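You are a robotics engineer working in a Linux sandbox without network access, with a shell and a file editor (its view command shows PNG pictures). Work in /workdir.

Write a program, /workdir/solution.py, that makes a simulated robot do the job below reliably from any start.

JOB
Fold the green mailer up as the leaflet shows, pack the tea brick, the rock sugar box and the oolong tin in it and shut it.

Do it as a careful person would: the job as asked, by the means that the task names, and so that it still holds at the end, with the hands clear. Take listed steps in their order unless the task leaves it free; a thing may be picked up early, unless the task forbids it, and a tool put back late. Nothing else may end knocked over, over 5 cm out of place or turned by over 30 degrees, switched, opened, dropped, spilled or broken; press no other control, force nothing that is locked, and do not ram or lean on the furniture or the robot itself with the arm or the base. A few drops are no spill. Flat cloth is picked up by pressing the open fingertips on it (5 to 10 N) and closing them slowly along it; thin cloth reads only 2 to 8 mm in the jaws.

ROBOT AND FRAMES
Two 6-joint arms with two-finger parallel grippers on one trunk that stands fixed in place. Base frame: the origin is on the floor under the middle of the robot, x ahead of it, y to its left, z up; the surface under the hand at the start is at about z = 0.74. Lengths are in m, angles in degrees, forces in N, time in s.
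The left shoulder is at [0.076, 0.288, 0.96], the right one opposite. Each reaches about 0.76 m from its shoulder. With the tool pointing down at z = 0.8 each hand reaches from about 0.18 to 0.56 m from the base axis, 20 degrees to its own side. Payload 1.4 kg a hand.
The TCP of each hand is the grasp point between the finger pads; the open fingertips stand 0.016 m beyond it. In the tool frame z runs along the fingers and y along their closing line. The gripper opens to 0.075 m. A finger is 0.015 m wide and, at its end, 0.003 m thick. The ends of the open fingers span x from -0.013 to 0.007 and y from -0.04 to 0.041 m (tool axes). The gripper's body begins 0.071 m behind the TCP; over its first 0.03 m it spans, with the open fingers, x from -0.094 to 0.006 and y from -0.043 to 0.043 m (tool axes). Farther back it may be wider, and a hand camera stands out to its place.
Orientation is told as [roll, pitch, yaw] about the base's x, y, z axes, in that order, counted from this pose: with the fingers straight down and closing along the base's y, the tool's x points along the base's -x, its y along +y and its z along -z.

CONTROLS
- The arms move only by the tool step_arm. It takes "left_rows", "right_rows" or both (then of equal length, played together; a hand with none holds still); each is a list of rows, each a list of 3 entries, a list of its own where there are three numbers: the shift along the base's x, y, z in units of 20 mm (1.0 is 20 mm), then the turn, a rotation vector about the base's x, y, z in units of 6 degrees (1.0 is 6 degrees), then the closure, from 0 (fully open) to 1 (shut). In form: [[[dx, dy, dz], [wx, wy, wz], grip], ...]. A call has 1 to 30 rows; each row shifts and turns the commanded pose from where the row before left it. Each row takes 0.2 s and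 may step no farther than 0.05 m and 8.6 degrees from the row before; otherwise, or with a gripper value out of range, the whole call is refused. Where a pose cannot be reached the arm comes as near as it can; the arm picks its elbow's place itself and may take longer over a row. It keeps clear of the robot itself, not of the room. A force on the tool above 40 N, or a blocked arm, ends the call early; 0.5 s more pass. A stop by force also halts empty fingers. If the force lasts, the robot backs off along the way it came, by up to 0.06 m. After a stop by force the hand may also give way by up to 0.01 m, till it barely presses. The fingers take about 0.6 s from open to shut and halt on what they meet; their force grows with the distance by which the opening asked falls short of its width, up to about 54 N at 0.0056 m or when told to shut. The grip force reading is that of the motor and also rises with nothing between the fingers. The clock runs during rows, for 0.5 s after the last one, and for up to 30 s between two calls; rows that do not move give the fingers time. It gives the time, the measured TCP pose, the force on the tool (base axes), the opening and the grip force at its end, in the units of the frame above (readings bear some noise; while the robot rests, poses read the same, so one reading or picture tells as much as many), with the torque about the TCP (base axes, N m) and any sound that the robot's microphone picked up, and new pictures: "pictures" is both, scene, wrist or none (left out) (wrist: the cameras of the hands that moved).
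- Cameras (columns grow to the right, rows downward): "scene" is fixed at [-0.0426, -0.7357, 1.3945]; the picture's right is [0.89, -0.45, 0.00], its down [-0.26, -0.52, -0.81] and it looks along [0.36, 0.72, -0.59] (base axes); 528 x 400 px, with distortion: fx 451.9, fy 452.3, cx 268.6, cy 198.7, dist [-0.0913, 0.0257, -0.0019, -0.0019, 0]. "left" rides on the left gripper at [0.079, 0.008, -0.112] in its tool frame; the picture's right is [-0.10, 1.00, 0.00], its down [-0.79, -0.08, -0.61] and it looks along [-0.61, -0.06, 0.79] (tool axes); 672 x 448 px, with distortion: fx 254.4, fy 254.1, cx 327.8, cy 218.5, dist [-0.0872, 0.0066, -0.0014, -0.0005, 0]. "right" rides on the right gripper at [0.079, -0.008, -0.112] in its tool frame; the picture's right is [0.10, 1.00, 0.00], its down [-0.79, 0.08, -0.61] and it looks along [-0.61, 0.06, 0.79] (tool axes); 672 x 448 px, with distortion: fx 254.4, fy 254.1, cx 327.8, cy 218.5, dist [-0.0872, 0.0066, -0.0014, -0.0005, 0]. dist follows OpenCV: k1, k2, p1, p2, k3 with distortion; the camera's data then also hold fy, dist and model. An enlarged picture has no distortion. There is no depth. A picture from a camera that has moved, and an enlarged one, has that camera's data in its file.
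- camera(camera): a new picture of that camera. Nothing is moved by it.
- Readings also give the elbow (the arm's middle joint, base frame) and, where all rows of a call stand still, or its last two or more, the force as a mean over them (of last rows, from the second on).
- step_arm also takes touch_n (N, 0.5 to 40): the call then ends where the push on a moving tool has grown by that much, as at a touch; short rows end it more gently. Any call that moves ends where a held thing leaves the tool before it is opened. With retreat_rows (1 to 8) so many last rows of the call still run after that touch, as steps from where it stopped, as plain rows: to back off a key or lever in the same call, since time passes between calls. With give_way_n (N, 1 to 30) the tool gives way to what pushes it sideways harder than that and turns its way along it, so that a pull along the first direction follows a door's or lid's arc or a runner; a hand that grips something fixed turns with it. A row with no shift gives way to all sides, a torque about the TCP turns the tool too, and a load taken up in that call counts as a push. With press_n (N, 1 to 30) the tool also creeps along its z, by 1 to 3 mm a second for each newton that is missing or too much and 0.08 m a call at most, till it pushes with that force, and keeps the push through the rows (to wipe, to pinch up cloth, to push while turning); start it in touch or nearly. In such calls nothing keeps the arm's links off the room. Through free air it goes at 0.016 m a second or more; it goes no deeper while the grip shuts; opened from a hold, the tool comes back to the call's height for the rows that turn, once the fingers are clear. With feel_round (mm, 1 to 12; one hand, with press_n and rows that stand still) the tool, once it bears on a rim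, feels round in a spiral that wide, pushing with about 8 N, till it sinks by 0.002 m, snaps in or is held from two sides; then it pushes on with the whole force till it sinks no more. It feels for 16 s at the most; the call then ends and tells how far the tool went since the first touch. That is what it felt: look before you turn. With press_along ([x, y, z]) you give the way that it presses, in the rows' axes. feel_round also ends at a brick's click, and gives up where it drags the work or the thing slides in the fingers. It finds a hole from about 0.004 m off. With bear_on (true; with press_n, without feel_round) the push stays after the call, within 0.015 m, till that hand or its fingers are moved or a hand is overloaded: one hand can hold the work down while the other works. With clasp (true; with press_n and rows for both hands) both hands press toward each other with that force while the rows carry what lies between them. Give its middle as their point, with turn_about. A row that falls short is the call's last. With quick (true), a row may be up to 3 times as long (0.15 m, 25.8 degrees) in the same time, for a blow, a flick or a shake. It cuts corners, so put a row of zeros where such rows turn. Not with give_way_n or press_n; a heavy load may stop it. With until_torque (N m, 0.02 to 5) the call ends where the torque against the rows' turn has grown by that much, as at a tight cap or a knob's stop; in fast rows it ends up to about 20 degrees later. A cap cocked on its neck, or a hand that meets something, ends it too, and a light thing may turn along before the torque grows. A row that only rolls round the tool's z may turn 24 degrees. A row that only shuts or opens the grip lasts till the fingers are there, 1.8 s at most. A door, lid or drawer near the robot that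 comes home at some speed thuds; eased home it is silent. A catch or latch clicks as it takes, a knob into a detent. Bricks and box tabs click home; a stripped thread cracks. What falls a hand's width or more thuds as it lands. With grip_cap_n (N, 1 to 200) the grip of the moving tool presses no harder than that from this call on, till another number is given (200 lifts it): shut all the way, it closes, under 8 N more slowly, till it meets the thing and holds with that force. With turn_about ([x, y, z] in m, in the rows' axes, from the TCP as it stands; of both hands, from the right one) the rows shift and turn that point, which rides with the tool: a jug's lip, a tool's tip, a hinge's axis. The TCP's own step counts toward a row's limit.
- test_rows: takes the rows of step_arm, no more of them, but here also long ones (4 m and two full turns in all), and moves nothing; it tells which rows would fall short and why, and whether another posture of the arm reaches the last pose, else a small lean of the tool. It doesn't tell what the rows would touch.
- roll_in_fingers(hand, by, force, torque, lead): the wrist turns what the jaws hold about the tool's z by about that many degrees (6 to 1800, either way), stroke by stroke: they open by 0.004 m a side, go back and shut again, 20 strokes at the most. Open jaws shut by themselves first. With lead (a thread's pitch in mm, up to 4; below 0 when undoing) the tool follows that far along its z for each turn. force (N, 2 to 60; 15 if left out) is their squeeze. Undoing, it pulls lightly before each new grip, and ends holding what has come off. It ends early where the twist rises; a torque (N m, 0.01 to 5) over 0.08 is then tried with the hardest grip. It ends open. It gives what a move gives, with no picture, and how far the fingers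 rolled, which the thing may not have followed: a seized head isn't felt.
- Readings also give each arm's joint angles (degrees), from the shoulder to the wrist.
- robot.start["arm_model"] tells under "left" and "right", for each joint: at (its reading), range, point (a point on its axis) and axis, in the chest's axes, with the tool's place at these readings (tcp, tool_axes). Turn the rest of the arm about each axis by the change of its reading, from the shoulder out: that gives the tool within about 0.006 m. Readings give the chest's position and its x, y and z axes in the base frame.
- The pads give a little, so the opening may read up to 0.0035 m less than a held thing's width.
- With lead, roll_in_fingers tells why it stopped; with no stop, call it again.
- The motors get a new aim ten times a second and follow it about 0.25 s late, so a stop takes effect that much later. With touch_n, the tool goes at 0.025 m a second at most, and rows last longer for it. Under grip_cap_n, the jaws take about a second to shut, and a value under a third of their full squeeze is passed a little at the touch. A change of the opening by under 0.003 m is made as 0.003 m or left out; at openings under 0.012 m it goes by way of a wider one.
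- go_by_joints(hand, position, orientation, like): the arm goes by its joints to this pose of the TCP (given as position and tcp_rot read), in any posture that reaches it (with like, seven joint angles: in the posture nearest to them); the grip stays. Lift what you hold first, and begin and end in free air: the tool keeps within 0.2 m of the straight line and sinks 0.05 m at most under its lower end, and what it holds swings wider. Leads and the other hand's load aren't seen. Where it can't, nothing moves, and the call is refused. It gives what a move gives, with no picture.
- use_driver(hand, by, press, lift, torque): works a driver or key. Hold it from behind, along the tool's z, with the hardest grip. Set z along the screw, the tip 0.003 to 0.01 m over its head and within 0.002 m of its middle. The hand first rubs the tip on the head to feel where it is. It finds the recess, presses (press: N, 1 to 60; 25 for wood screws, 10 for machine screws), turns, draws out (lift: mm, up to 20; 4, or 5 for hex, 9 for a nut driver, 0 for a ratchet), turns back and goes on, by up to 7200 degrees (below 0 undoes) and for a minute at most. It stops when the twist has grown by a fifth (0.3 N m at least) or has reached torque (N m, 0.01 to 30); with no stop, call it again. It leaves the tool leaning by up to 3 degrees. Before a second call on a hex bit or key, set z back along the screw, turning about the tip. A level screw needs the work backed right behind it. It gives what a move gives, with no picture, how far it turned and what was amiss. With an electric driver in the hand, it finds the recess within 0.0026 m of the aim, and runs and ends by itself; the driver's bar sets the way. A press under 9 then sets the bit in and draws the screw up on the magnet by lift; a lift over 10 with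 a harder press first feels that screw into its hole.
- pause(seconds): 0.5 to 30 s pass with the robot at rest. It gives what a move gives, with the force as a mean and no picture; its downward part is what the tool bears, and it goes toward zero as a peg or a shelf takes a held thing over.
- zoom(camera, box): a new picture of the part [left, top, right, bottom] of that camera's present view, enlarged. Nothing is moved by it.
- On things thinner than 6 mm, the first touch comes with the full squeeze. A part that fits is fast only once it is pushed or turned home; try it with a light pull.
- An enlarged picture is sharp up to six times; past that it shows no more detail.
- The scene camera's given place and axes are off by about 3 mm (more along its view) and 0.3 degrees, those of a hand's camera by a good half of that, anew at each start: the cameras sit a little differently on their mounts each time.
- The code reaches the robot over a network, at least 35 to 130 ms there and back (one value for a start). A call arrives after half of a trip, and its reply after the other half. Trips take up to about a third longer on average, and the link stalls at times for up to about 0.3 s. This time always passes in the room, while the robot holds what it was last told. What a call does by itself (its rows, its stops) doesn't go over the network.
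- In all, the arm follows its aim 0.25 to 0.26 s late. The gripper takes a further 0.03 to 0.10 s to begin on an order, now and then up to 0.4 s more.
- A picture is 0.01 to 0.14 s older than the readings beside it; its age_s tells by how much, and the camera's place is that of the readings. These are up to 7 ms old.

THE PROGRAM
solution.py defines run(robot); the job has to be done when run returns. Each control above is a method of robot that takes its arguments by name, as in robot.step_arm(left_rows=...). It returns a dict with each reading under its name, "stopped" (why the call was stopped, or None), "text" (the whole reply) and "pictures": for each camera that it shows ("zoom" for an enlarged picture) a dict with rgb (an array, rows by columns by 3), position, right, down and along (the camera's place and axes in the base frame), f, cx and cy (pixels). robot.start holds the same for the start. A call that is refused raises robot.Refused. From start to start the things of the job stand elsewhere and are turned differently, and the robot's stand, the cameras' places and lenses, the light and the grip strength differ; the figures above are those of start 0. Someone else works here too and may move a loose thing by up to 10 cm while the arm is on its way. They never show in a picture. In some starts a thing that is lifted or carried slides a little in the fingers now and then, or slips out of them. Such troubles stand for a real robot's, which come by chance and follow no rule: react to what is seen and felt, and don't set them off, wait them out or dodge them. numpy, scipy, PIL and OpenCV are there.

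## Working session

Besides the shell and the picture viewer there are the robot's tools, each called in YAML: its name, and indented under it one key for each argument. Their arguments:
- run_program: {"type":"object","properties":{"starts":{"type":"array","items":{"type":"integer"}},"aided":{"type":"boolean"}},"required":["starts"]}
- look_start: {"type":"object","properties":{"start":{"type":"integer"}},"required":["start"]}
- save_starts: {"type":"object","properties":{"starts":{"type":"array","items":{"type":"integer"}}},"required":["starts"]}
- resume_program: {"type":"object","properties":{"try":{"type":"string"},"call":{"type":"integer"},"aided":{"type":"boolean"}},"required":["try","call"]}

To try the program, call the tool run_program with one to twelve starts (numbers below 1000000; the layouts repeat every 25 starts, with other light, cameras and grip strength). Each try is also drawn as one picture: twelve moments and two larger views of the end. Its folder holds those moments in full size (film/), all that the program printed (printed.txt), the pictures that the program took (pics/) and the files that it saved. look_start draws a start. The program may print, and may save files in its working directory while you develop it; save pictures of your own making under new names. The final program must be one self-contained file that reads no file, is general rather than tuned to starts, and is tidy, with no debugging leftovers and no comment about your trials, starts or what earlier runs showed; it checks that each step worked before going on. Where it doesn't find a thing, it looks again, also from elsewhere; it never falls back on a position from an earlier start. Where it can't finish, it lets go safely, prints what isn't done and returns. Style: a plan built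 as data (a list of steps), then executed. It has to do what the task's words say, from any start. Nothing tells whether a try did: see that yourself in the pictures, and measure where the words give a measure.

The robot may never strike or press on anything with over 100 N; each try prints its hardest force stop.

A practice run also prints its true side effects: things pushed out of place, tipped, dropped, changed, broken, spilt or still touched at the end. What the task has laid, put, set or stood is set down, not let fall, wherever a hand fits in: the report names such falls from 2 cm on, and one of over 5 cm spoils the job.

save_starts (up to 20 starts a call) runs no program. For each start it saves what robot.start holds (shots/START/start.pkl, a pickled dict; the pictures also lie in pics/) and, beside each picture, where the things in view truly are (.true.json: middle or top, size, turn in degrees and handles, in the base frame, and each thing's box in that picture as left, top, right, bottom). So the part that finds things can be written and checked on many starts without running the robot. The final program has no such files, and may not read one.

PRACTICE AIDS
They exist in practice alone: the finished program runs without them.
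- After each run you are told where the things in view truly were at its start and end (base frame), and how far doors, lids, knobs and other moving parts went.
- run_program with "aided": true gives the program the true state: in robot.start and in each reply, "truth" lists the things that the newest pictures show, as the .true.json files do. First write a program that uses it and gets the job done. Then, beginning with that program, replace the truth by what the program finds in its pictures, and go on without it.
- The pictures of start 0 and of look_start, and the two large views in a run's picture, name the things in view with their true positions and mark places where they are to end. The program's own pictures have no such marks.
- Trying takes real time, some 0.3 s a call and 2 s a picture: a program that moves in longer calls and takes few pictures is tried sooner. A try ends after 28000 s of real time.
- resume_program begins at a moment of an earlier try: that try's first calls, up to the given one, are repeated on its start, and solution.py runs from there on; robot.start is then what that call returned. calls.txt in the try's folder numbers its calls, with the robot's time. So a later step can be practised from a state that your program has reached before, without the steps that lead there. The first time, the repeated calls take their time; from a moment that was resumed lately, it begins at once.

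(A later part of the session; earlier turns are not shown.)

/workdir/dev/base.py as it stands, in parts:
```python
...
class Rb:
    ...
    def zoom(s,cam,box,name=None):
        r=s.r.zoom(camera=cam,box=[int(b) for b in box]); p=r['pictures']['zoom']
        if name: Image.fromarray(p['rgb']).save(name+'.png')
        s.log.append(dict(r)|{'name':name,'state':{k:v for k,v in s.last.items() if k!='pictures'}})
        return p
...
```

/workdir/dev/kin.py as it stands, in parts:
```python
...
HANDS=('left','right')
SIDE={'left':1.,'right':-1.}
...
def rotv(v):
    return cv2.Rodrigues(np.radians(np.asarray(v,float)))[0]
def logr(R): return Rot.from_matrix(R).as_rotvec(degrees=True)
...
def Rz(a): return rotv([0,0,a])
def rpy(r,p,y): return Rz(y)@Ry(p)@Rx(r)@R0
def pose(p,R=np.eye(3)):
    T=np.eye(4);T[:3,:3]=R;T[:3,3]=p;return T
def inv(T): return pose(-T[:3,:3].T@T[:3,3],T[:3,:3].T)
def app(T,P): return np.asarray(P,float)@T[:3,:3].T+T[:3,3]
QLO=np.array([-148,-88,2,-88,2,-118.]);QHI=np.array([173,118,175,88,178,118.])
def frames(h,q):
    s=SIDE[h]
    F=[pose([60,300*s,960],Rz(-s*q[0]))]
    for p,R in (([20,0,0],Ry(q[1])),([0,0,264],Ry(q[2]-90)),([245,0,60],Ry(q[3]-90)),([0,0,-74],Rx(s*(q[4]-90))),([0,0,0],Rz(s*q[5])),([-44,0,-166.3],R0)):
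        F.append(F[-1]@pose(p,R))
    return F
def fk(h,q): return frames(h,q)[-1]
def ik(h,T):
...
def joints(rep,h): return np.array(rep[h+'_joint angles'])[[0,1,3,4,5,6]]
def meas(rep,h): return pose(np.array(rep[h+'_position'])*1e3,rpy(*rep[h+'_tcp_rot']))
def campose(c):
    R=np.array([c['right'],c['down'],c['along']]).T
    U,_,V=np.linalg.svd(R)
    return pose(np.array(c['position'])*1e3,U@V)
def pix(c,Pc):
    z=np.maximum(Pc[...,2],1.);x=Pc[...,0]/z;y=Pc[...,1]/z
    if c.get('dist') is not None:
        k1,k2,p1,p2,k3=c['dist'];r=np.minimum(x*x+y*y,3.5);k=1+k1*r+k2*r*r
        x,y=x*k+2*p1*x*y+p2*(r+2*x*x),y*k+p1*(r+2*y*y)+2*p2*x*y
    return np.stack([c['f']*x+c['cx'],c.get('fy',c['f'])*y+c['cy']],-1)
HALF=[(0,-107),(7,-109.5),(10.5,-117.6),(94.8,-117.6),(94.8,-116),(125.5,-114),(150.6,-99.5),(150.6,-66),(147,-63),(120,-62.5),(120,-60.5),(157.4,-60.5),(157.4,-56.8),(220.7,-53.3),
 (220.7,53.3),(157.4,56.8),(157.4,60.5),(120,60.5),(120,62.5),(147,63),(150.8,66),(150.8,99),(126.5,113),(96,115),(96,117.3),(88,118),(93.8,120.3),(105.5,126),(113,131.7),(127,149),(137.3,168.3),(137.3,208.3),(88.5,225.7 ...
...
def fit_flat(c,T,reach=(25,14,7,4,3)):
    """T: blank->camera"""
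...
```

run_program:
  starts: [0,4,21]
  aided: true

```text
start 0: the program ran to its end; ended at 131 s after 49 calls; force stops 0; side effects: none; picture: runs/007_start0/film.png
truly, at the start (base frame, m): green mailer middle [0.4, -0.02, 0.741], turned -37.0 degrees; tea brick middle [0.267, -0.202, 0.749], turned -67.0 degrees; green mailer inside top [0.402, -0.017, 0.743], turned -37.0 degrees; rock sugar box middle [0.354, -0.346, 0.75], turned 63.0 degrees; oolong tin middle [0.271, 0.373, 0.75], turned -1.0 degrees; green mailer left back ear middle [0.354, 0.122, 0.741], turned to 0.0 degrees (shut 90.0, open 0.0); green mailer left outer wall middle [0.297, 0.056, 0.741], turned to -0.0 degrees (shut 90.0, open 0.0); green mailer left wall top middle [0.271, 0.075, 0.741], turned to 0.0 degrees (shut 90.0, open 0.0); green mailer left inner wall middle [0.246, 0.094, 0.741], turned to 0.0 degrees (shut 90.0, open 0.0); green mailer back wall middle [0.452, 0.051, 0.741], turned to -0.0 degrees (shut 90.0, open 0.0); green mailer left front ear middle [0.251, -0.018, 0.741], turned to -0.0 degrees (shut 90.0, open 0.0); green mailer left lid wing middle [0.417, 0.185, 0.741], turned to 0.0 degrees (shut 90.0, open 0.0); green mailer front wall middle [0.347, -0.091, 0.741], turned to 0.0 degrees (shut 90.0, open 0.0); green mailer lid middle [0.504, 0.12, 0.741], turned to -0.0 degrees (shut 90.0, open 0.0); green mailer right back ear middle [0.548, -0.023, 0.741], turned to 0.0 degrees (shut 90.0, open 0.0); green mailer tuck flap middle [0.553, 0.186, 0.741], turned to -0.0 degrees (shut 90.0, open 0.0)
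truly, at the end (base frame, m): green mailer middle [0.4, -0.02, 0.741], turned -37.0 degrees; tea brick middle [0.267, -0.202, 0.749], turned -67.0 degrees; green mailer inside top [0.402, -0.017, 0.743], turned -37.0 degrees; rock sugar box middle [0.354, -0.346, 0.75], turned 63.0 degrees; green mailer left lid wing middle [0.417, 0.185, 0.741], turned to 0.0 degrees (shut 90.0, open 0.0); green mailer left back ear middle [0.354, 0.122, 0.741], turned to 0.0 degrees (shut 90.0, open 0.0); green mailer right front ear middle [0.445, -0.162, 0.741], turned to -0.0 degrees (shut 90.0, open 0.0); green mailer left inner wall middle [0.246, 0.094, 0.741], turned to 0.0 degrees (shut 90.0, open 0.0); green mailer front wall middle [0.347, -0.091, 0.741], turned to 0.0 degrees (shut 90.0, open 0.0); green mailer tuck flap middle [0.553, 0.186, 0.741], turned to -0.0 degrees (shut 90.0, open 0.0); green mailer left wall top middle [0.271, 0.075, 0.741], turned to 0.0 degrees (shut 90.0, open 0.0); green mailer lid middle [0.504, 0.12, 0.741], turned to -0.0 degrees (shut 90.0, open 0.0); green mailer left outer wall middle [0.297, 0.056, 0.741], turned to -0.0 degrees (shut 90.0, open 0.0); green mailer right wall top middle [0.528, -0.116, 0.741], turned to 0.0 degrees (shut 90.0, open 0.0); green mailer right outer wall middle [0.502, -0.096, 0.741], turned to -0.0 degrees (shut 90.0, open 0.0); green mailer right inner wall middle [0.553, -0.135, 0.741], turned to 0.0 degrees (shut 90.0, open 0.0)
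truly, parts that move: green mailer left back ear turns from 90 (shut) to 0 (open) degrees: 0 at the start, 0 to 0 on the way, 0 at the end; green mailer left outer wall turns from 90 (shut) to 0 (open) degrees: -0 at the start, -0 to -0 on the way, -0 at the end; green mailer left wall top turns from 90 (shut) to 0 (open) degrees: 0 at the start, 0 to 0 on the way, 0 at the end; green mailer left inner wall turns from 90 (shut) to 0 (open) degrees: 0 at the start, 0 to 0 on the way, 0 at the end; green mailer back wall turns from 90 (shut) to 0 (open) degrees: -0 at the start, -0 to -0 on the way, -0 at the end; green mailer left front ear turns from 90 (shut) to 0 (open) degrees: -0 at the start, -0 to -0 on the way, -0 at the end; green mailer left lid wing turns from 90 (shut) to 0 (open) degrees: 0 at the start, 0 to 0 on the way, 0 at the end; green mailer front wall turns from 90 (shut) to 0 (open) degrees: 0 at the start, 0 to 0 on the way, 0 at the end

start 4: the program ran to its end; ended at 132 s after 49 calls; force stops 0; side effects: none; picture: runs/007_start4/film.png
truly, at the start (base frame, m): green mailer middle [0.446, 0.029, 0.741], turned -128.0 degrees; tea brick middle [0.437, -0.287, 0.749], turned -113.0 degrees; green mailer inside top [0.449, 0.027, 0.743], turned -128.0 degrees; rock sugar box middle [0.363, -0.252, 0.75], turned 88.0 degrees; oolong tin middle [0.494, 0.299, 0.75], turned -98.0 degrees; green mailer right inner wall middle [0.329, -0.123, 0.741], turned to 0.0 degrees (shut 90.0, open 0.0); green mailer right wall top middle [0.348, -0.097, 0.741], turned to 0.0 degrees (shut 90.0, open 0.0); green mailer right outer wall middle [0.368, -0.072, 0.741], turned to -0.0 degrees (shut 90.0, open 0.0); green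 mailer right front ear middle [0.303, -0.014, 0.741], turned to -0.0 degrees (shut 90.0, open 0.0); green mailer right back ear middle [0.441, -0.119, 0.741], turned to 0.0 degrees (shut 90.0, open 0.0); green mailer front wall middle [0.376, 0.083, 0.741], turned to 0.0 degrees (shut 90.0, open 0.0); green mailer right lid wing middle [0.519, -0.163, 0.741], turned to 0.0 degrees (shut 90.0, open 0.0); green mailer back wall middle [0.516, -0.024, 0.741], turned to -0.0 degrees (shut 90.0, open 0.0); green mailer left front ear middle [0.451, 0.178, 0.741], turned to -0.0 degrees (shut 90.0, open 0.0); green mailer lid middle [0.584, -0.077, 0.741], turned to -0.0 degrees (shut 90.0, open 0.0); green mailer left outer wall middle [0.523, 0.131, 0.741], turned to -0.0 degrees (shut 90.0, open 0.0)
truly, at the end (base frame, m): green mailer middle [0.446, 0.029, 0.741], turned -128.0 degrees; tea brick middle [0.437, -0.287, 0.749], turned -113.0 degrees; green mailer inside top [0.449, 0.027, 0.743], turned -128.0 degrees; rock sugar box middle [0.363, -0.252, 0.75], turned 88.0 degrees; oolong tin middle [0.494, 0.299, 0.75], turned -98.0 degrees; green mailer left front ear middle [0.451, 0.178, 0.741], turned to -0.0 degrees (shut 90.0, open 0.0); green mailer right inner wall middle [0.329, -0.123, 0.741], turned to 0.0 degrees (shut 90.0, open 0.0); green mailer right wall top middle [0.348, -0.097, 0.741], turned to 0.0 degrees (shut 90.0, open 0.0); green mailer right back ear middle [0.441, -0.119, 0.741], turned to 0.0 degrees (shut 90.0, open 0.0); green mailer front wall middle [0.376, 0.083, 0.741], turned to 0.0 degrees (shut 90.0, open 0.0); green mailer right lid wing middle [0.519, -0.163, 0.741], turned to 0.0 degrees (shut 90.0, open 0.0); green mailer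 left inner wall middle [0.562, 0.181, 0.741], turned to 0.0 degrees (shut 90.0, open 0.0); green mailer left wall top middle [0.543, 0.156, 0.741], turned to 0.0 degrees (shut 90.0, open 0.0); green mailer right outer wall middle [0.368, -0.072, 0.741], turned to -0.0 degrees (shut 90.0, open 0.0); green mailer left outer wall middle [0.523, 0.131, 0.741], turned to -0.0 degrees (shut 90.0, open 0.0)
truly, parts that move: green mailer right inner wall turns from 90 (shut) to 0 (open) degrees: 0 at the start, 0 to 0 on the way, 0 at the end; green mailer right wall top turns from 90 (shut) to 0 (open) degrees: 0 at the start, 0 to 0 on the way, 0 at the end; green mailer right outer wall turns from 90 (shut) to 0 (open) degrees: -0 at the start, -0 to -0 on the way, -0 at the end; green mailer right front ear turns from 90 (shut) to 0 (open) degrees: -0 at the start, -0 to -0 on the way, -0 at the end; green mailer right back ear turns from 90 (shut) to 0 (open) degrees: 0 at the start, 0 to 0 on the way, 0 at the end; green mailer front wall turns from 90 (shut) to 0 (open) degrees: 0 at the start, 0 to 0 on the way, 0 at the end; green mailer right lid wing turns from 90 (shut) to 0 (open) degrees: 0 at the start, 0 to 0 on the way, 0 at the end; green mailer back wall turns from 90 (shut) to 0 (open) degrees: -0 at the start, -0 to -0 on the way, -0 at the end

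start 21: the program ran to its end; ended at 127 s after 49 calls; force stops 0; side effects: none; picture: runs/007_start21/film.png
truly, at the start (base frame, m): green mailer middle [0.492, -0.07, 0.741], turned 2.0 degrees; tea brick middle [0.368, -0.311, 0.749], turned -57.0 degrees; green mailer inside top [0.492, -0.066, 0.743], turned 2.0 degrees; rock sugar box middle [0.5, -0.269, 0.75], turned 40.0 degrees; oolong tin middle [0.342, 0.217, 0.75], turned -101.0 degrees; green mailer left back ear middle [0.369, 0.013, 0.741], turned to 0.0 degrees (shut 90.0, open 0.0); green mailer left lid wing middle [0.379, 0.102, 0.741], turned to 0.0 degrees (shut 90.0, open 0.0); green mailer left inner wall middle [0.301, -0.075, 0.741], turned to 0.0 degrees (shut 90.0, open 0.0); green mailer left wall top middle [0.333, -0.075, 0.741], turned to 0.0 degrees (shut 90.0, open 0.0); green mailer left outer wall middle [0.365, -0.074, 0.741], turned to -0.0 degrees (shut 90.0, open 0.0); green mailer left front ear middle [0.374, -0.16, 0.741], turned to -0.0 degrees (shut 90.0, open 0.0); green mailer back wall middle [0.49, 0.018, 0.741], turned to -0.0 degrees (shut 90.0, open 0.0); green mailer front wall middle [0.495, -0.158, 0.741], turned to 0.0 degrees (shut 90.0, open 0.0); green mailer lid middle [0.488, 0.104, 0.741], turned to -0.0 degrees (shut 90.0, open 0.0); green mailer tuck flap middle [0.486, 0.187, 0.741], turned to -0.0 degrees (shut 90.0, open 0.0); green mailer right front ear middle [0.616, -0.154, 0.741], turned to -0.0 degrees (shut 90.0, open 0.0)
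truly, at the end (base frame, m): green mailer middle [0.492, -0.07, 0.741], turned 2.0 degrees; tea brick middle [0.368, -0.311, 0.749], turned -57.0 degrees; green mailer inside top [0.492, -0.066, 0.743], turned 2.0 degrees; rock sugar box middle [0.5, -0.269, 0.75], turned 40.0 degrees; oolong tin middle [0.342, 0.217, 0.75], turned -101.0 degrees; green mailer left front ear middle [0.374, -0.16, 0.741], turned to -0.0 degrees (shut 90.0, open 0.0); green mailer tuck flap middle [0.486, 0.187, 0.741], turned to -0.0 degrees (shut 90.0, open 0.0); green mailer left lid wing middle [0.379, 0.102, 0.741], turned to 0.0 degrees (shut 90.0, open 0.0); green mailer front wall middle [0.495, -0.158, 0.741], turned to 0.0 degrees (shut 90.0, open 0.0); green mailer left inner wall middle [0.301, -0.075, 0.741], turned to 0.0 degrees (shut 90.0, open 0.0); green mailer left wall top middle [0.333, -0.075, 0.741], turned to 0.0 degrees (shut 90.0, open 0.0); green mailer left outer wall middle [0.365, -0.074, 0.741], turned to -0.0 degrees (shut 90.0, open 0.0); green mailer lid middle [0.488, 0.104, 0.741], turned to -0.0 degrees (shut 90.0, open 0.0)
truly, parts that move: green mailer left back ear turns from 90 (shut) to 0 (open) degrees: 0 at the start, 0 to 0 on the way, 0 at the end; green mailer left lid wing turns from 90 (shut) to 0 (open) degrees: 0 at the start, 0 to 0 on the way, 0 at the end; green mailer left inner wall turns from 90 (shut) to 0 (open) degrees: 0 at the start, 0 to 0 on the way, 0 at the end; green mailer left wall top turns from 90 (shut) to 0 (open) degrees: 0 at the start, 0 to 0 on the way, 0 at the end; green mailer left outer wall turns from 90 (shut) to 0 (open) degrees: -0 at the start, -0 to -0 on the way, -0 at the end; green mailer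 left front ear turns from 90 (shut) to 0 (open) degrees: -0 at the start, -0 to -0 on the way, -0 at the end; green mailer back wall turns from 90 (shut) to 0 (open) degrees: -0 at the start, -0 to -0 on the way, -0 at the end; green mailer front wall turns from 90 (shut) to 0 (open) degrees: 0 at the start, 0 to 0 on the way, 0 at the end
```

```bash
cd /workdir; cat > dev/cal0.py <<'E'
import sys;sys.path.insert(0,'dev')
from kin import *
for s in (0,4,21):
    L=pickle.load(open(f'runs/007_start{s}/log.pkl','rb'));B=L[-1]['B'];D=[]
    for l in L[:-1]:
        for h,c in l['pictures'].items():
            C=campose(c);M=meas(l,h)
            r=fit_flat(c,inv(C)@B,(30,20,12,7,4,3))
            if r is None: print('none');continue
            T,e,res,cov=r
            X=inv(M)@C
            Tt=B@inv(T)@inv(X)
            D.append(dict(h=h,c={k:v for k,v in c.items() if k!='rgb'},M=M,X=X,e=e,q=joints(l,h),T=T,res=res,cov=cov,cmd=l['cmd'][h]))
            if s==0: print(h,len(e[0]),'%.2f'%res,'q',joints(l,h),'dp',Tt[:3,3]-M[:3,3],'dr',logr(Tt[:3,:3]@M[:3,:3].T),'dr_tool',logr(M[:3,:3].T@Tt[:3,:3]))
    pickle.dump((B,D),open(f'dev/cal{s}.pkl','wb'))
E
python3 dev/cal0.py
```

```text
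left 231 0.16 q [ 38.4  17.2 105.6  36.5  83.6  49.3] dp [  1.7  18.4 -10.5] dr [ 5.5  2.  -2.9] dr_tool [-5.3  2.1  3.2]
left 198 0.16 q [ 38.5  37.1  78.   58.4 101.6  65.4] dp [ 0.7 17.  -4. ] dr [ 5.5  3.  -3.3] dr_tool [-5.3  0.2  4.6]
left 221 0.12 q [ 58.8  41.2  82.4  61.9 118.6  85.4] dp [ 7.6 20.2 -1.1] dr [ 6.8  1.5 -3.5] dr_tool [-4.4 -2.2  6.1]
left 168 0.18 q [ 24.4  49.8  64.4  61.1  65.8 -38.2] dp [ 1.9  9.6 -2.8] dr [ 3.8  2.8 -3.4] dr_tool [1.7 5.4 1.6]
left 196 0.18 q [ 46.7  35.5  92.9  47.7 111.5 -19. ] dp [ 7.9 17.1  1.5] dr [ 5.8  2.5 -3.3] dr_tool [-0.5  4.6  5.4]
left 245 0.17 q [ 24.3  13.8 118.8  25.3  75.9  -0.8] dp [ 0.9 13.1 -9.5] dr [ 4.5  3.  -2.7] dr_tool [-1.5  5.3  2.4]
left 169 0.15 q [ 41.8  20.7 103.6  24.9  80.9 -57.1] dp [  5.   16.1 -12.4] dr [ 5.8  1.8 -2.6] dr_tool [4.  4.3 2.9]
left 189 0.18 q [ 29.   34.6 102.6  18.6  88.5  37.2] dp [-0.6 12.7 -9.9] dr [ 5.2  3.  -2.8] dr_tool [-4.5  3.2  3.7]
left 179 0.13 q [36.9 48.6 63.7 61.3 77.9  9.5] dp [ 3.8 17.  -3.8] dr [ 4.9  2.3 -3.1] dr_tool [-3.   4.9  2.3]
left 174 0.13 q [37.7 32.9 91.9 34.1 83.4 -2. ] dp [ 4.8 16.2 -8.6] dr [ 5.5  2.4 -2.8] dr_tool [-1.5  5.7  3. ]
left 143 0.18 q [ 34.3  47.4  77.5  42.8  74.5 -28.7] dp [ 2.9 14.  -5.5] dr [ 4.9  2.5 -3.5] dr_tool [1.2 5.9 2.5]
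left 150 0.11 q [ 37.   47.8  61.9  54.5  75.4 -13.5] dp [ 3.7 15.  -7.4] dr [ 5.2  2.1 -2.8] dr_tool [-0.7  5.9  2.2]
left 222 0.16 q [ 53.4  44.2  71.1  64.8 104.1  55.7] dp [ 6.4 21.1 -1.8] dr [ 6.1  1.7 -3.5] dr_tool [-5.3  0.9  4.8]
left 179 0.19 q [ 35.4  30.2 106.7  24.1  74.2 -74.4] dp [ 3.6 14.5 -8.8] dr [ 5.   2.2 -3. ] dr_tool [4.9 3.1 2.3]
left 131 0.12 q [ 38.2  46.9  78.9  30.6  76.3 -48.3] dp [  6.   15.2 -11.4] dr [ 5.3  2.4 -3.1] dr_tool [3.6 4.8 2.5]
left 203 0.19 q [ 31.6  21.5 108.3  38.6  87.8  35. ] dp [ 0.6 15.6 -4.9] dr [ 5.   3.  -3.3] dr_tool [-4.6  3.2  3.6]
left 218 0.18 q [31.  29.3 98.3 37.2 73.8  0. ] dp [ 1.3 14.8 -6.3] dr [ 4.7  2.4 -3. ] dr_tool [-1.9  5.3  2.2]
left 158 0.11 q [ 43.1  41.8  83.8  40.8 103.1   6.3] dp [ 4.8 17.6 -3.6] dr [ 6.   2.5 -3. ] dr_tool [-2.4  4.7  4.8]
left 191 0.14 q [ 40.9  46.2  72.8  69.2 101.2  58.9] dp [ 3.9 16.   2. ] dr [ 5.   2.9 -3.9] dr_tool [-5.3  0.3  4.5]
left 177 0.15 q [ 46.7  44.5  78.9  66.  114.4 105.9] dp [ 5.6 16.7  0. ] dr [ 5.9  3.  -3.4] dr_tool [-3.7 -3.5  5.4]
left 223 0.18 q [ 54.1  56.3  55.   79.4 108.   53.7] dp [ 8.4 19.8  2.6] dr [ 5.9  2.  -3.5] dr_tool [-5.3  0.8  4.8]
left 234 0.13 q [ 40.4  18.2 104.7  35.1  96.9  29.1] dp [ 2.1 18.2 -8.7] dr [ 5.9  2.3 -2.8] dr_tool [-4.1  3.6  4.4]
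right 152 0.11 q [ 36.3  59.7  55.   69.7  60.3 -91.6] dp [ 0.8  0.3 -4.1] dr [-1.  -1.3 -1.7] dr_tool [1.3 1.5 1.4]
right 221 0.16 q [47.7 25.8 98.7 32.9 92.  67.3] dp [ 0.3  2.1 -2.2] dr [ 0.3 -2.1 -2.3] dr_tool [-0.6 -2.5  1.6]
right 231 0.16 q [ 28.2  13.7 117.7  23.8  85.2 -99.9] dp [-1.2 -0.4  3.4] dr [ 0.1 -1.1 -2.1] dr_tool [0.9 1.4 1.6]
right 238 0.18 q [  19.9   35.5   95.6   39.    62.5 -102.2] dp [-0.6 -0.6  0.6] dr [-0.7 -0.8 -1.8] dr_tool [0.9 1.4 1.2]
right 252 0.12 q [ 48.7  13.5 111.   39.2 105.2 -14.5] dp [-1.2  2.   0.3] dr [ 0.9 -1.9 -2.1] dr_tool [ 1.6 -1.   2.2]
right 208 0.19 q [34.7 29.6 89.7 40.4 78.2 54.8] dp [-1.5  2.9 -1.5] dr [-0.2 -2.1 -2.1] dr_tool [-0.4 -2.7  1.2]
right 173 0.24 q [ 48.8  42.8  79.6  39.   96.6 -43.6] dp [ 0.5  0.5 -1.6] dr [ 0.6 -1.4 -2.3] dr_tool [1.8 0.1 2.2]
right 167 0.19 q [ 41.   27.4 105.9  17.8  92.   92.1] dp [ 1.4 -0.5 -0.2] dr [ 0.2 -2.  -2.2] dr_tool [-1.7 -2.   1.5]
right 191 0.18 q [ 38.1  23.1 118.   14.3  94.  -84.9] dp [-1.   0.2  1.7] dr [ 0.5 -1.2 -1.9] dr_tool [1.3 1.  1.7]
right 211 0.21 q [ 63.5  53.6  59.7  75.8 120.2 -47.5] dp [-1.2  3.8 -4.7] dr [ 1.  -2.6 -1.9] dr_tool [1.5 0.6 2.9]
right 221 0.20 q [ 35.2  53.3  58.   57.9  78.4 -94.9] dp [ 1.3 -1.3 -1.4] dr [-0.2 -1.1 -2.2] dr_tool [1.1 1.3 1.8]
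right 261 0.14 q [ 58.   26.7  99.2  43.2 101.5  98.4] dp [ 0.8  3.  -2.8] dr [ 0.3 -2.3 -2.2] dr_tool [-1.4 -2.   2. ]
right 167 0.19 q [40.6 32.  89.4 29.8 93.8 58.4] dp [ 0.4  0.9 -0.3] dr [ 0.6 -1.9 -2.1] dr_tool [-0.6 -2.4  1.5]
right 231 0.19 q [ 33.1  46.7  71.4  49.6  78.4 -96.4] dp [-0.3  0.2 -0.7] dr [-0.2 -1.1 -2.1] dr_tool [1.  1.3 1.7]
right 166 0.15 q [ 48.7  32.5 102.7  25.9  92.4 -81.9] dp [-1.1  1.  -0.9] dr [ 0.4 -1.3 -2.1] dr_tool [1.2 1.2 1.8]
right 230 0.20 q [ 31.2  13.2 111.1  33.4  83.6 -72.8] dp [ 0.9 -1.1  2.2] dr [ 0.4 -0.9 -1.9] dr_tool [1.4 0.5 1.5]
right 224 0.17 q [  31.9   31.1   83.2   65.5   81.5 -106.2] dp [ 1.5 -2.2 -0.4] dr [-0.3 -1.4 -2.1] dr_tool [1.  1.3 1.9]
right 213 0.20 q [ 52.6  37.2  81.2  60.7 103.3 -24.1] dp [-0.2  2.2 -2.6] dr [ 0.6 -2.1 -2.2] dr_tool [ 1.8 -0.5  2.5]
right 231 0.12 q [ 20.8  45.6  76.2  62.5  61.4 -25.1] dp [-0.1  0.6 -3.2] dr [-0.8 -1.7 -1.6] dr_tool [ 1.9 -1.3  0.9]
right 215 0.19 q [ 30.9  56.   40.1  81.5  68.6 -41.2] dp [ 2.4 -0.7 -2.8] dr [-0.4 -1.1 -2. ] dr_tool [ 1.6 -0.4  1.5]
right 242 0.12 q [ 59.3  46.7  64.4  75.7 119.9  33.8] dp [ 0.   4.8 -4.9] dr [ 1.2 -2.9 -1.8] dr_tool [ 0.8 -1.9  3. ]
right 216 0.16 q [ 27.6   9.1 132.   10.   79.8  38.3] dp [-1.8  1.4  1.6] dr [ 0.1 -1.8 -2.2] dr_tool [ 0.1 -2.6  1.3]
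```

```bash
cd /workdir; cat > dev/cal1.py <<'E'
import sys;sys.path.insert(0,'dev')
from kin import *
np.set_printoptions(precision=2)
AX=[2,1,1,1,0,2]
def grav(h,q):
    F=frames(h,q);s=SIDE[h]
    com=[(1,[0,0,132],1.47),(2,[120,0,50],0.98),(3,[30,0,-55],0.46),(4,[0,0,-10],0.4),(5,[0,0,-80],0.6)]
    sg=[-s,1,1,1,s,s]
    t=np.zeros(6)
    for j in range(6):
        a=F[j][:3,AX[j]]*sg[j]
        for k,p,m in com:
            if k>=j: t[j]+=a@np.cross(app(F[k],p)-F[j][:3,3],[0,0,-9.81*m])/1e3
    return t
for s in (0,4,21):
    B,D=pickle.load(open(f'dev/cal{s}.pkl','rb'))
    for h in HANDS:
        d=[x for x in D if x['h']==h and x['res']<0.4]
        for x in d: x['q']=ik(h,x['M'])[0];x['g']=grav(h,x['q'])
        for mode in ('off','off+g','off+g+sc'):
            def T(x,p):
                dq=p[:6].copy()
                if 'g' in mode: dq[1:5]+=p[15:19]*x['g'][1:5]
                if 'sc' in mode: dq+=p[19:25]*(x['q']-[40,40,80,45,90,0])/100
                return fk(h,x['q']+dq)@x['X']@pose(p[6:9],rotv(p[9:12]))
            def f(p,rep=False):
                Bb=B@pose([p[12],p[13],0],Rz(p[14]));r=[]
                for x in d:
                    E=inv(Bb@inv(x['T'])@inv(x['X']))@T(x,p)@inv(x['X'])
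                    r.append(np.r_[E[:3,3],logr(E[:3,:3])*3])
                if rep: return np.array(r)
                return np.r_[np.ravel(r),p[6:9]/3,p[9:12]/.3,p[12:15]/.5,p[15:]*.01]
            o=least_squares(f,np.zeros(25))
            r=f(o.x,True)
            print(s,h,mode,'rms',r.std(0),'off',o.x[:6],'cam',o.x[6:12],'g',o.x[15:19],'sc',o.x[19:] if 'sc' in mode else '')
E
python3 dev/cal1.py
```

```text
0 left off rms [2.26 1.65 1.34 0.89 0.6  0.5 ] off [-0.84  2.01 -2.27  5.33  2.28 -2.78] cam [-0.57  0.55  0.69  0.07 -0.11 -0.07] g [0. 0. 0. 0.] sc 
0 left off+g rms [1.68 1.42 1.04 0.99 1.08 0.45] off [-0.86  4.2  -3.83  5.38  2.12 -3.11] cam [-0.31  0.39  0.3   0.12  0.    0.01] g [-0.17  0.14  0.7  -2.03] sc 
0 left off+g+sc rms [1.04 0.84 1.12 0.75 0.93 0.7 ] off [-0.81  4.82 -6.91  5.68  2.27 -2.72] cam [ 0.01  1.4  -1.95 -0.08 -0.1  -0.08] g [-0.14  0.57  0.23  1.12] sc [-3.32  2.03  2.99  2.03  1.24 -0.04]
0 right off rms [1.2  1.22 1.42 0.44 0.85 0.81] off [ 0.57 -0.17  1.15 -2.24  1.44  1.62] cam [-0.6  -0.12 -1.5  -0.33  0.04  0.06] g [0. 0. 0. 0.] sc 
0 right off+g rms [1.15 1.05 1.26 0.56 0.85 0.81] off [ 0.56 -1.39  1.36 -2.23  1.42  1.57] cam [-0.63 -0.76 -0.71 -0.33  0.03  0.05] g [0.09 0.   0.14 0.25] sc 
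0 right off+g+sc rms [1.12 0.98 1.28 0.56 0.88 0.67] off [ 0.57 -2.12  3.32 -2.74  1.43  1.52] cam [-0.71 -0.28 -1.37 -0.34  0.04  0.06] g [ 0.17 -0.34  0.82 18.3 ] sc [-0.18 -1.63 -0.7   0.52 15.39 -0.17]
4 left off rms [1.52 1.52 0.96 0.73 0.78 0.66] off [-1.18  1.54 -1.84  3.11 -0.41 -1.51] cam [ 0.04 -0.04  0.65 -0.06 -0.   -0.01] g [0. 0. 0. 0.] sc 
4 left off+g rms [1.31 1.33 0.87 0.81 0.77 0.59] off [-1.2   2.53 -0.96  2.98 -0.51 -1.77] cam [ 0.   -0.35  0.55 -0.05  0.05  0.04] g [-0.06 -0.31  1.15 -1.7 ] sc 
4 left off+g+sc rms [1.14 1.05 0.93 0.54 0.75 0.59] off [-1.25  4.87 -3.82  3.07 -0.45 -1.42] cam [ 0.24  1.37 -1.62 -0.15  0.06  0.04] g [ -0.23   0.18   0.64 -11.98] sc [-2.48  2.77  1.61  0.97 -9.6  -0.07]
4 right off rms [1.36 1.34 1.49 0.67 0.96 0.47] off [ 0.36 -0.45  1.54 -2.37  0.22 -1.43] cam [-0.41  1.51 -1.57 -0.22 -0.11 -0.06] g [0. 0. 0. 0.] sc 
4 right off+g rms [1.07 1.11 1.26 0.77 1.04 0.56] off [ 0.39 -2.4   1.83 -2.35  0.29 -1.27] cam [-0.61  0.87 -0.43 -0.21 -0.14 -0.08] g [ 0.14  0.06 -0.22  1.15] sc 
4 right off+g+sc rms [0.9  0.84 1.28 0.71 0.87 0.76] off [ 0.43 -1.02  4.23 -3.01  0.23 -1.41] cam [-0.88 -0.13  0.94 -0.17 -0.11 -0.05] g [ -0.05  -0.31   1.09 -13.33] sc [  1.18   0.95  -1.39   0.42 -11.7   -0.03]
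21 left off rms [1.79 1.95 0.87 0.61 0.61 0.37] off [-2.06  1.86 -2.2   5.14 -1.95 -2.69] cam [ 1.39  1.41 -1.32 -0.2   0.03 -0.01] g [0. 0. 0. 0.] sc 
21 left off+g rms [1.45 1.56 0.95 0.86 0.76 0.43] off [-2.15  3.64 -3.2   5.18 -2.02 -3.08] cam [ 1.17  1.01 -1.17 -0.2   0.02 -0.01] g [-0.12  0.02  0.9  -1.67] sc 
21 left off+g+sc rms [0.93 1.03 0.91 0.46 0.81 0.74] off [-2.18  3.67 -5.95  5.36 -2.03 -3.  ] cam [ 1.2   2.43 -3.16 -0.31  0.03 -0.  ] g [-0.05  0.4   0.83 -8.52] sc [-2.68  1.58  3.11  2.44 -6.83 -0.14]
21 right off rms [0.7  1.02 0.86 0.44 0.76 0.46] off [ 0.31 -0.21  0.7  -1.02  0.49 -1.59] cam [ 2.05  1.76 -1.99 -0.2  -0.07 -0.11] g [0. 0. 0. 0.] sc 
21 right off+g rms [0.71 1.04 0.75 0.4  0.77 0.46] off [ 0.32 -0.82  1.1  -1.03  0.5  -1.59] cam [ 2.    1.48 -1.56 -0.19 -0.07 -0.11] g [ 0.05 -0.06  0.1   0.19] sc 
21 right off+g+sc rms [0.62 0.95 0.68 0.42 0.75 0.51] off [ 0.35 -4.27  3.34 -1.31  0.49 -1.59] cam [ 2.01  0.6  -0.55 -0.17 -0.06 -0.1 ] g [ 0.37 -0.52  1.1  -7.12] sc [ 0.55 -2.67  0.7   1.55 -6.12 -0.12]
```

```bash
cd /workdir; cat > dev/cal2.py <<'E'
exec(open('dev/cal1.py').read().split('for s in (0,4,21)')[0])
for s in (0,4,21):
    B,D=pickle.load(open(f'dev/cal{s}.pkl','rb'))
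    for h in HANDS:
        d=[x for x in D if x['h']==h and x['res']<0.4]
        pq=np.array([0,0,90,90,90,0])
        for x in d: x['q']=ik(h,x['M'])[0];x['g']=grav(h,x['q']);x['dir']=np.sign(x['q']-pq);pq=x['q']
        for mode in ('off','off+dir','off+dir+g','off+dir+g+geo','off+dir+g+harm'):
            def T(x,p):
                dq=p[:6].copy()
                if '+g' in mode: dq[1:5]+=p[15:19]*x['g'][1:5]
                if 'dir' in mode: dq+=p[19:25]*x['dir']
                if 'harm' in mode: dq+=p[25:31]*np.sin(np.radians(x['q']-[40,40,80,45,90,0]))+p[31:37]*(np.cos(np.radians(x['q']-[40,40,80,45,90,0]))-1)
                F=frames(h,x['q']+dq)
                E=F[-1]
                if 'geo' in mode:
                    for j in range(5,-1,-1):
                        G=F[j]@pose(p[25+6*j:28+6*j],rotv(p[28+6*j:31+6*j]/3))@inv(F[j]);E=G@E
                return E@x['X']@pose(p[6:9],rotv(p[9:12]))
            def f(p,rep=False):
                Bb=B@pose([p[12],p[13],0],Rz(p[14]));r=[]
                for x in d:
                    if rep:
                        E=inv(Bb@inv(x['T'])@inv(x['X']))@T(x,p)@inv(x['X'])
                        r.append(np.r_[E[:3,3],logr(E[:3,:3])*3])
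                    else:
                        E=inv(x['T'])@inv(T(x,p))@Bb
                        r.append(np.linalg.cholesky(np.linalg.inv(x['cov']*9+np.diag([.04]*3+[.002]*3))).T@np.r_[E[:3,3],logr(E[:3,:3])])
                if rep: return np.array(r)
                return np.r_[np.ravel(r),p[6:9]/3,p[9:12]/.3,p[12:15]/.5,p[15:]*.7]
            o=least_squares(f,np.zeros(61 if 'geo' in mode else 37 if 'harm' in mode else 25))
            r=f(o.x,True)
            print(s,h,mode,'%.0f'%o.cost,'rms',r.std(0),'off',o.x[:6],'cam',o.x[6:9],'g',o.x[15:19],'dir',o.x[19:25],o.x[25:31] if 'harm' in mode else '')
E
python3 dev/cal2.py
```

```text
0 left off 327 rms [1.71 1.85 1.01 1.02 0.54 0.47] off [-0.89  0.93 -0.73  4.78  2.27 -2.53] cam [-0.88 -0.24  0.88] g [0. 0. 0. 0.] dir [0. 0. 0. 0. 0. 0.] 
0 left off+dir 232 rms [1.62 1.52 1.12 0.9  0.6  0.5 ] off [-0.81  1.51 -1.45  5.01  2.28 -2.26] cam [-0.92  0.14  0.06] g [-0. -0.  0. -0.] dir [-0.16 -0.02  0.07 -0.07 -0.03  0.01] 
0 left off+dir+g 116 rms [1.75 1.14 0.93 0.83 0.95 0.49] off [-0.95  3.82 -4.14  5.41  2.07 -2.78] cam [-1.17  0.21 -0.16] g [-0.15  0.28  0.32 -1.07] dir [-0.18  0.02  0.05  0.02 -0.09 -0.05] 
0 left off+dir+g+geo 88 rms [1.14 0.84 0.82 0.56 0.51 0.37] off [-1.89  1.79 -3.01  5.01  1.62 -2.71] cam [-0.22 -1.14  0.59] g [-0.06  0.42  0.11 -0.57] dir [-0.17  0.01  0.04  0.02 -0.08 -0.04] 
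0 left off+dir+g+harm 85 rms [1.5  1.07 0.83 0.8  0.93 0.63] off [-0.94  3.44 -4.72  5.33  2.14 -2.61] cam [-0.87  1.5  -1.81] g [-0.07  0.31  0.23 -0.17] dir [-0.11  0.01  0.04  0.05 -0.05 -0.07] [-1.18 -0.48  0.39  0.18  0.2   0.  ]
0 right off 177 rms [2.04 1.18 1.24 0.66 1.63 0.85] off [ 0.2  -0.01  0.58 -1.73  1.05  1.71] cam [ 0.05 -0.15 -0.05] g [0. 0. 0. 0.] dir [0. 0. 0. 0. 0. 0.] 
0 right off+dir 143 rms [1.96 1.3  1.18 0.7  1.54 0.66] off [ 0.21  0.06  0.63 -1.86  1.03  1.49] cam [-0.06  0.02 -1.07] g [ 0.  0. -0. -0.] dir [-0.15 -0.02 -0.04 -0.03 -0.04 -0.05] 
0 right off+dir+g 97 rms [1.77 1.4  0.91 0.77 1.34 0.65] off [ 0.29 -1.84  0.92 -1.89  1.1   1.42] cam [-0.39 -1.73  1.  ] g [0.12 0.07 0.27 0.47] dir [-0.12 -0.02  0.02 -0.01 -0.09 -0.06] 
0 right off+dir+g+geo 74 rms [1.36 0.96 0.84 0.54 0.86 0.52] off [ 0.06 -1.54  0.99 -2.15  1.2   1.53] cam [-0.48 -0.66 -0.79] g [ 0.1  -0.01  0.34 -0.1 ] dir [-0.11 -0.03 -0.   -0.   -0.09 -0.09] 
0 right off+dir+g+harm 84 rms [1.77 1.46 0.85 0.81 1.36 0.66] off [ 0.24 -2.68  2.14 -2.07  1.06  1.3 ] cam [-0.29 -1.5   1.09] g [ 0.21 -0.22  1.07  0.28] dir [-0.14 -0.02  0.02 -0.03 -0.08  0.01] [ 0.14 -0.24  0.46  1.02 -0.02 -0.1 ]
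4 left off 214 rms [1.22 1.61 0.79 0.87 0.83 0.63] off [-1.28  0.9  -0.42  2.24 -0.55 -1.09] cam [0.58 1.17 0.12] g [0. 0. 0. 0.] dir [0. 0. 0. 0. 0. 0.] 
4 left off+dir 143 rms [1.15 1.37 0.7  0.77 0.82 0.49] off [-1.27  1.29 -0.79  2.25 -0.52 -0.97] cam [ 0.65  2.03 -1.05] g [ 0. -0.  0. -0.] dir [-0.18 -0.04 -0.02 -0.05 -0.01 -0.05] 
4 left off+dir+g 95 rms [1.46 1.27 0.67 0.76 1.02 0.5 ] off [-1.38  2.9  -2.58  2.58 -0.68 -1.31] cam [ 0.6   2.36 -1.63] g [-0.08  0.13  0.23 -1.3 ] dir [-0.18 -0.01  0.01 -0.03 -0.07 -0.08] 
4 left off+dir+g+geo 48 rms [0.75 0.72 0.6  0.49 0.5  0.37] off [-1.43  1.67 -2.31  2.64 -1.06 -1.26] cam [ 0.93 -0.54 -0.55] g [-0.04  0.27  0.17 -0.7 ] dir [-0.18 -0.02 -0.   -0.01 -0.06 -0.03] 
4 left off+dir+g+harm 69 rms [1.35 1.26 0.73 0.77 0.98 0.47] off [-1.41  3.32 -2.31  1.95 -0.73 -1.33] cam [ 0.73  4.42 -3.53] g [-0.08  0.06  0.88 -0.41] dir [-0.14 -0.03 -0.01  0.   -0.02  0.02] [-0.63  0.58  0.79  1.35  0.48 -0.23]
4 right off 177 rms [2.   1.26 1.14 0.84 1.51 0.59] off [ 0.11  0.06  0.43 -1.55 -0.12 -1.46] cam [-0.15  2.03 -1.1 ] g [0. 0. 0. 0.] dir [0. 0. 0. 0. 0. 0.] 
4 right off+dir 132 rms [1.85 1.34 0.93 0.79 1.33 0.48] off [ 0.12 -0.13  1.03 -2.02 -0.11 -1.62] cam [-0.35  2.71 -1.98] g [ 0.  0.  0. -0.] dir [-0.08 -0.05 -0.16 -0.07 -0.04  0.04] 
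4 right off+dir+g 98 rms [1.56 1.41 0.88 0.85 1.28 0.49] off [ 0.16 -1.82  0.58 -1.91 -0.01 -1.5 ] cam [-0.32  1.21  0.01] g [ 0.1   0.21 -0.15  1.31] dir [-0.07 -0.06 -0.07 -0.08 -0.01  0.03] 
4 right off+dir+g+geo 63 rms [1.02 0.92 0.69 0.58 0.72 0.38] off [ 0.25 -1.37  0.46 -1.59  0.11 -1.56] cam [-0.87  2.38 -1.9 ] g [0.08 0.05 0.15 0.23] dir [-0.05 -0.03 -0.03 -0.05 -0.    0.01] 
4 right off+dir+g+harm 83 rms [1.5  1.34 0.74 0.87 1.23 0.55] off [ 0.21 -2.1   1.9  -2.25 -0.02 -1.58] cam [-0.46  0.93  0.7 ] g [ 0.1  -0.    0.56  0.33] dir [-0.1  -0.05 -0.05 -0.07 -0.04  0.04] [ 0.34  0.3   0.21  0.74 -0.24 -0.02]
21 left off 309 rms [1.02 1.56 0.78 0.48 0.58 0.34] off [-2.14  0.92 -0.39  4.35 -2.09 -2.59] cam [ 0.48  1.67 -1.82] g [0. 0. 0. 0.] dir [0. 0. 0. 0. 0. 0.] 
21 left off+dir 227 rms [1.14 1.17 0.81 0.49 0.63 0.52] off [-2.11  1.44 -1.05  4.51 -2.1  -2.46] cam [ 0.73  2.31 -2.91] g [-0. -0. -0.  0.] dir [-0.16 -0.02  0.04 -0.02  0.01 -0.01] 
21 left off+dir+g 113 rms [1.33 1.01 0.78 0.71 0.77 0.59] off [-2.18  3.51 -3.27  5.05 -2.16 -2.83] cam [ 0.59  1.59 -2.32] g [-0.11  0.11  0.54 -1.37] dir [-0.17  0.02  0.05 -0.   -0.05 -0.03] 
21 left off+dir+g+geo 59 rms [0.73 0.64 0.41 0.38 0.41 0.43] off [-2.56  0.87 -2.17  5.   -2.5  -2.7 ] cam [ 0.61 -1.15 -0.43] g [-0.01  0.33  0.14 -0.48] dir [-0.18  0.01  0.03 -0.01 -0.05  0.01] 
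21 left off+dir+g+harm 72 rms [1.21 0.89 0.65 0.56 0.83 0.74] off [-2.23  2.78 -4.42  5.25 -2.18 -2.99] cam [ 0.73  3.21 -3.92] g [ 0.02  0.21  0.29 -0.47] dir [-0.09  0.01  0.01  0.01 -0.03  0.07] [-1.09 -0.33  0.79  0.45  0.24 -0.21]
21 right off 74 rms [0.75 1.13 0.72 0.59 0.91 0.46] off [ 0.16 -0.24  0.71 -0.97  0.25 -1.7 ] cam [ 2.25  1.59 -1.9 ] g [0. 0. 0. 0.] dir [0. 0. 0. 0. 0. 0.] 
21 right off+dir 60 rms [0.91 1.11 0.73 0.56 0.87 0.35] off [ 0.17 -0.22  0.74 -1.04  0.25 -1.73] cam [ 2.11  1.57 -2.28] g [ 0. -0.  0.  0.] dir [-0.07 -0.03 -0.03 -0.01 -0.05 -0.03] 
21 right off+dir+g 56 rms [0.95 1.14 0.69 0.53 0.9  0.35] off [ 0.17 -0.69  0.23 -1.03  0.26 -1.71] cam [ 2.05  1.09 -1.51] g [0.03 0.12 0.06 0.29] dir [-0.07 -0.02 -0.   -0.   -0.06 -0.04] 
21 right off+dir+g+geo 43 rms [0.91 0.84 0.61 0.37 0.66 0.3 ] off [-0.09 -0.84  0.51 -0.89  0.15 -1.82] cam [ 1.24  1.15 -1.77] g [0.03 0.03 0.27 0.06] dir [-0.07 -0.02 -0.    0.02 -0.05 -0.04] 
21 right off+dir+g+harm 37 rms [1.01 1.07 0.57 0.53 0.82 0.23] off [ 0.26 -1.53  1.58 -1.33  0.31 -1.75] cam [ 2.3   0.83 -1.11] g [ 0.1  -0.12  0.73  0.09] dir [-0.09 -0.02 -0.02 -0.01 -0.08 -0.02] [ 0.05 -0.05  0.39  0.81  0.02 -0.13]
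```

```bash
cd /workdir
cat > dev/rb.py <<'E'
AXI=[2,1,1,1,0,2]
def lerp(A,B,s): return pose(A[:3,3]*(1-s)+B[:3,3]*s,rotv(logr(B[:3,:3]@A[:3,:3].T)*s)@A[:3,:3])
TIP=pose([-1,0,16])
class Rb:
    """poses are true fingertip poses"""
    def __init__(s,robot,off):
        s.r=robot; s.last=robot.start; s.log=[]; s.off=off
        s.cmd={h:meas(s.last,h) for h in HANDS}
        s.aim={h:s.at(h) for h in HANDS}
        s.grip={h:float(np.clip(1-s.last[h+'_gripper_width']/0.075,0,1)) for h in HANDS}
        s.quiet=False;s.B=np.eye(4);s.n=0
    def at(s,h): return fk(h,ik(h,meas(s.last,h))[0]+s.off[h])@TIP
    def raw(s,h,T):
        q,m=ik(h,T@inv(TIP));q=q-s.off[h]
        if min((q-QLO).min(),(QHI-q).min())<1 or m<-8: print('LIMIT',h,q)
        return fk(h,q)
    def play(s,paths,pictures='none',hold=0,**kw):
        n=max(len(p) for p in paths.values())+hold;a={}
        for h,p in paths.items():
            rows=[];A=s.cmd[h]
            for i in range(n):
                T,g=p[min(i,len(p)-1)];C=s.raw(h,T)
                rows.append([((C[:3,3]-A[:3,3])/20).tolist(),(logr(C[:3,:3]@A[:3,:3].T)/6).tolist(),float(g)]);A=C
            a[h+'_rows']=rows;s.cmd[h]=A;s.aim[h]=T;s.grip[h]=g
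        for i in range(0,n,30):
            s.last=s.r.step_arm(**{k:x[i:i+30] for k,x in a.items()},pictures=pictures if i+30>=n else 'none',**kw);s.n+=1
            x=[k+': '+str(v) for k,v in s.last.items() if 'reach' in k]
            if s.last['stopped'] or x:
                print('STOP',s.last['stopped'],x)
                for h in paths: s.cmd[h]=meas(s.last,h);s.aim[h]=s.at(h)
                break
        s.log.append(dict(s.last)|{'cmd':dict(s.cmd),'aim':dict(s.aim)})
        if not s.quiet:
            print('#%d'%s.n,*[f"{h[0]} aim {app(inv(s.B),s.aim[h][:3,3])} err {s.B[:3,:3].T@(s.at(h)[:3,3]-s.aim[h][:3,3])} F {s.B[:3,:3].T@s.last[h+'_ft_force']} w {s.last[h+'_gripper_width']*1e3:.1f} |" for h in paths],s.angles(),*[v for k,v in s.last.items() if 'sound' in k or 'heard' in k])
        return s.last
    def line(s,h,Ts,g=None,v=40,w=7):
        A=s.aim[h];g0=s.grip[h];g=g0 if g is None else g;P=[]
        for T in (Ts if isinstance(Ts,list) else [Ts]):
            n=max(1,int(np.ceil(max(np.linalg.norm(T[:3,3]-A[:3,3])/v,np.linalg.norm(logr(T[:3,:3]@A[:3,:3].T))/w))))
            P+=[lerp(A,T,(i+1)/n) for i in range(n)];A=T
        return [(T,g) for T in P]
    def go(s,v=40,w=7,g={},**kw):
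        return s.play({h:s.line(h,kw.pop(h),g.get(h),v,w) for h in HANDS if h in kw},**kw)
    def truth(s,rep=None):
        t=(rep or s.last).get('truth') or []
        return {x['name'].replace('green mailer ',''):x for x in (t['things'] if isinstance(t,dict) else t)}
    def angles(s,rep=None):
        T=s.truth(rep);o=' '.join('%s=%.0f'%(''.join(w[0] for w in n.split()),x['now']) for n,x in sorted(T.items()) if abs(x.get('now',0))>.5)
        if 'green mailer' in T: m=T['green mailer'];o+=' box%s y%s t%s'%(app(inv(s.B),np.array(m['centre'])*1e3).round(),m['yaw'],m['tilt'])
        return o
    def snap(s,name,P=None,half=90):
        sc=s.r.start['pictures'].get('scene') or SC
        u=pix(sc,app(inv(campose(sc)),app(s.B,[0,0,30] if P is None else P)))
        r=s.r.zoom(camera='scene',box=[int(max(0,u[0]-half)),int(max(0,u[1]-half*.75)),int(min(528,u[0]+half)),int(min(400,u[1]+half*.75))]);s.n+=1
        Image.fromarray(np.clip(r['pictures']['zoom']['rgb']*1.3,0,255).astype(np.uint8)).save(name+'.png');print('#%d'%s.n,name,s.angles(r))
    def save(s): pickle.dump(s.log,open('log.pkl','wb'))
OFF21={'left':np.array([-2.06,1.86,-2.2,5.14,-1.95,-2.69]),'right':np.array([.31,-.21,.7,-1.02,.49,-1.59])}
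B21=pose([492,-70,740],Rz(2))
E
cat > dev/e5.py <<'E'
def run(robot):
    b=Rb(robot,OFF21);B=b.B=B21
    P=lambda x,y,z,r=0,p=0,yw=0:B@pose([x,y,z],rpy(r,p,yw))
    b.go(left=P(-50,60,100,0,0,0),right=P(-40,-150,100,0,0,0),g={'left':1,'right':1})
    b.go(left=P(-50,45,20,-15,0,0),right=P(-40,-135,20,15,0,0),hold=2)
    for z in (10,6,3,0,-3,-6,-10,-15):
        b.go(left=P(-50,45,z,-15,0,0),right=P(-40,-135,max(z,-6),15,0,0),hold=2)
    b.snap('a0')
    b.go(right=P(-40,-135,-1,15,0,0),hold=2)
    for y in (-125,-120,-115,-110,-105):
        b.go(right=P(-40,y,-1,15,0,0),hold=2)
    b.snap('a1')
    for a in (10,20,30,45,60,75,90):
        r=47;t=np.radians(a)
        b.go(right=P(-40,-59-r*np.cos(t),r*np.sin(t),15,0,0),hold=1,v=5)
        if a in(30,90): b.snap('a%d'%a)
    b.go(right=P(-40,-140,50,15,0,0),hold=1,v=10)
    b.snap('b0')
    robot.pause(seconds=10)
    b.snap('b1')
    b.save()
E
cat dev/kin.py dev/rb.py dev/e5.py > solution.py
```

```text
(no output)
```

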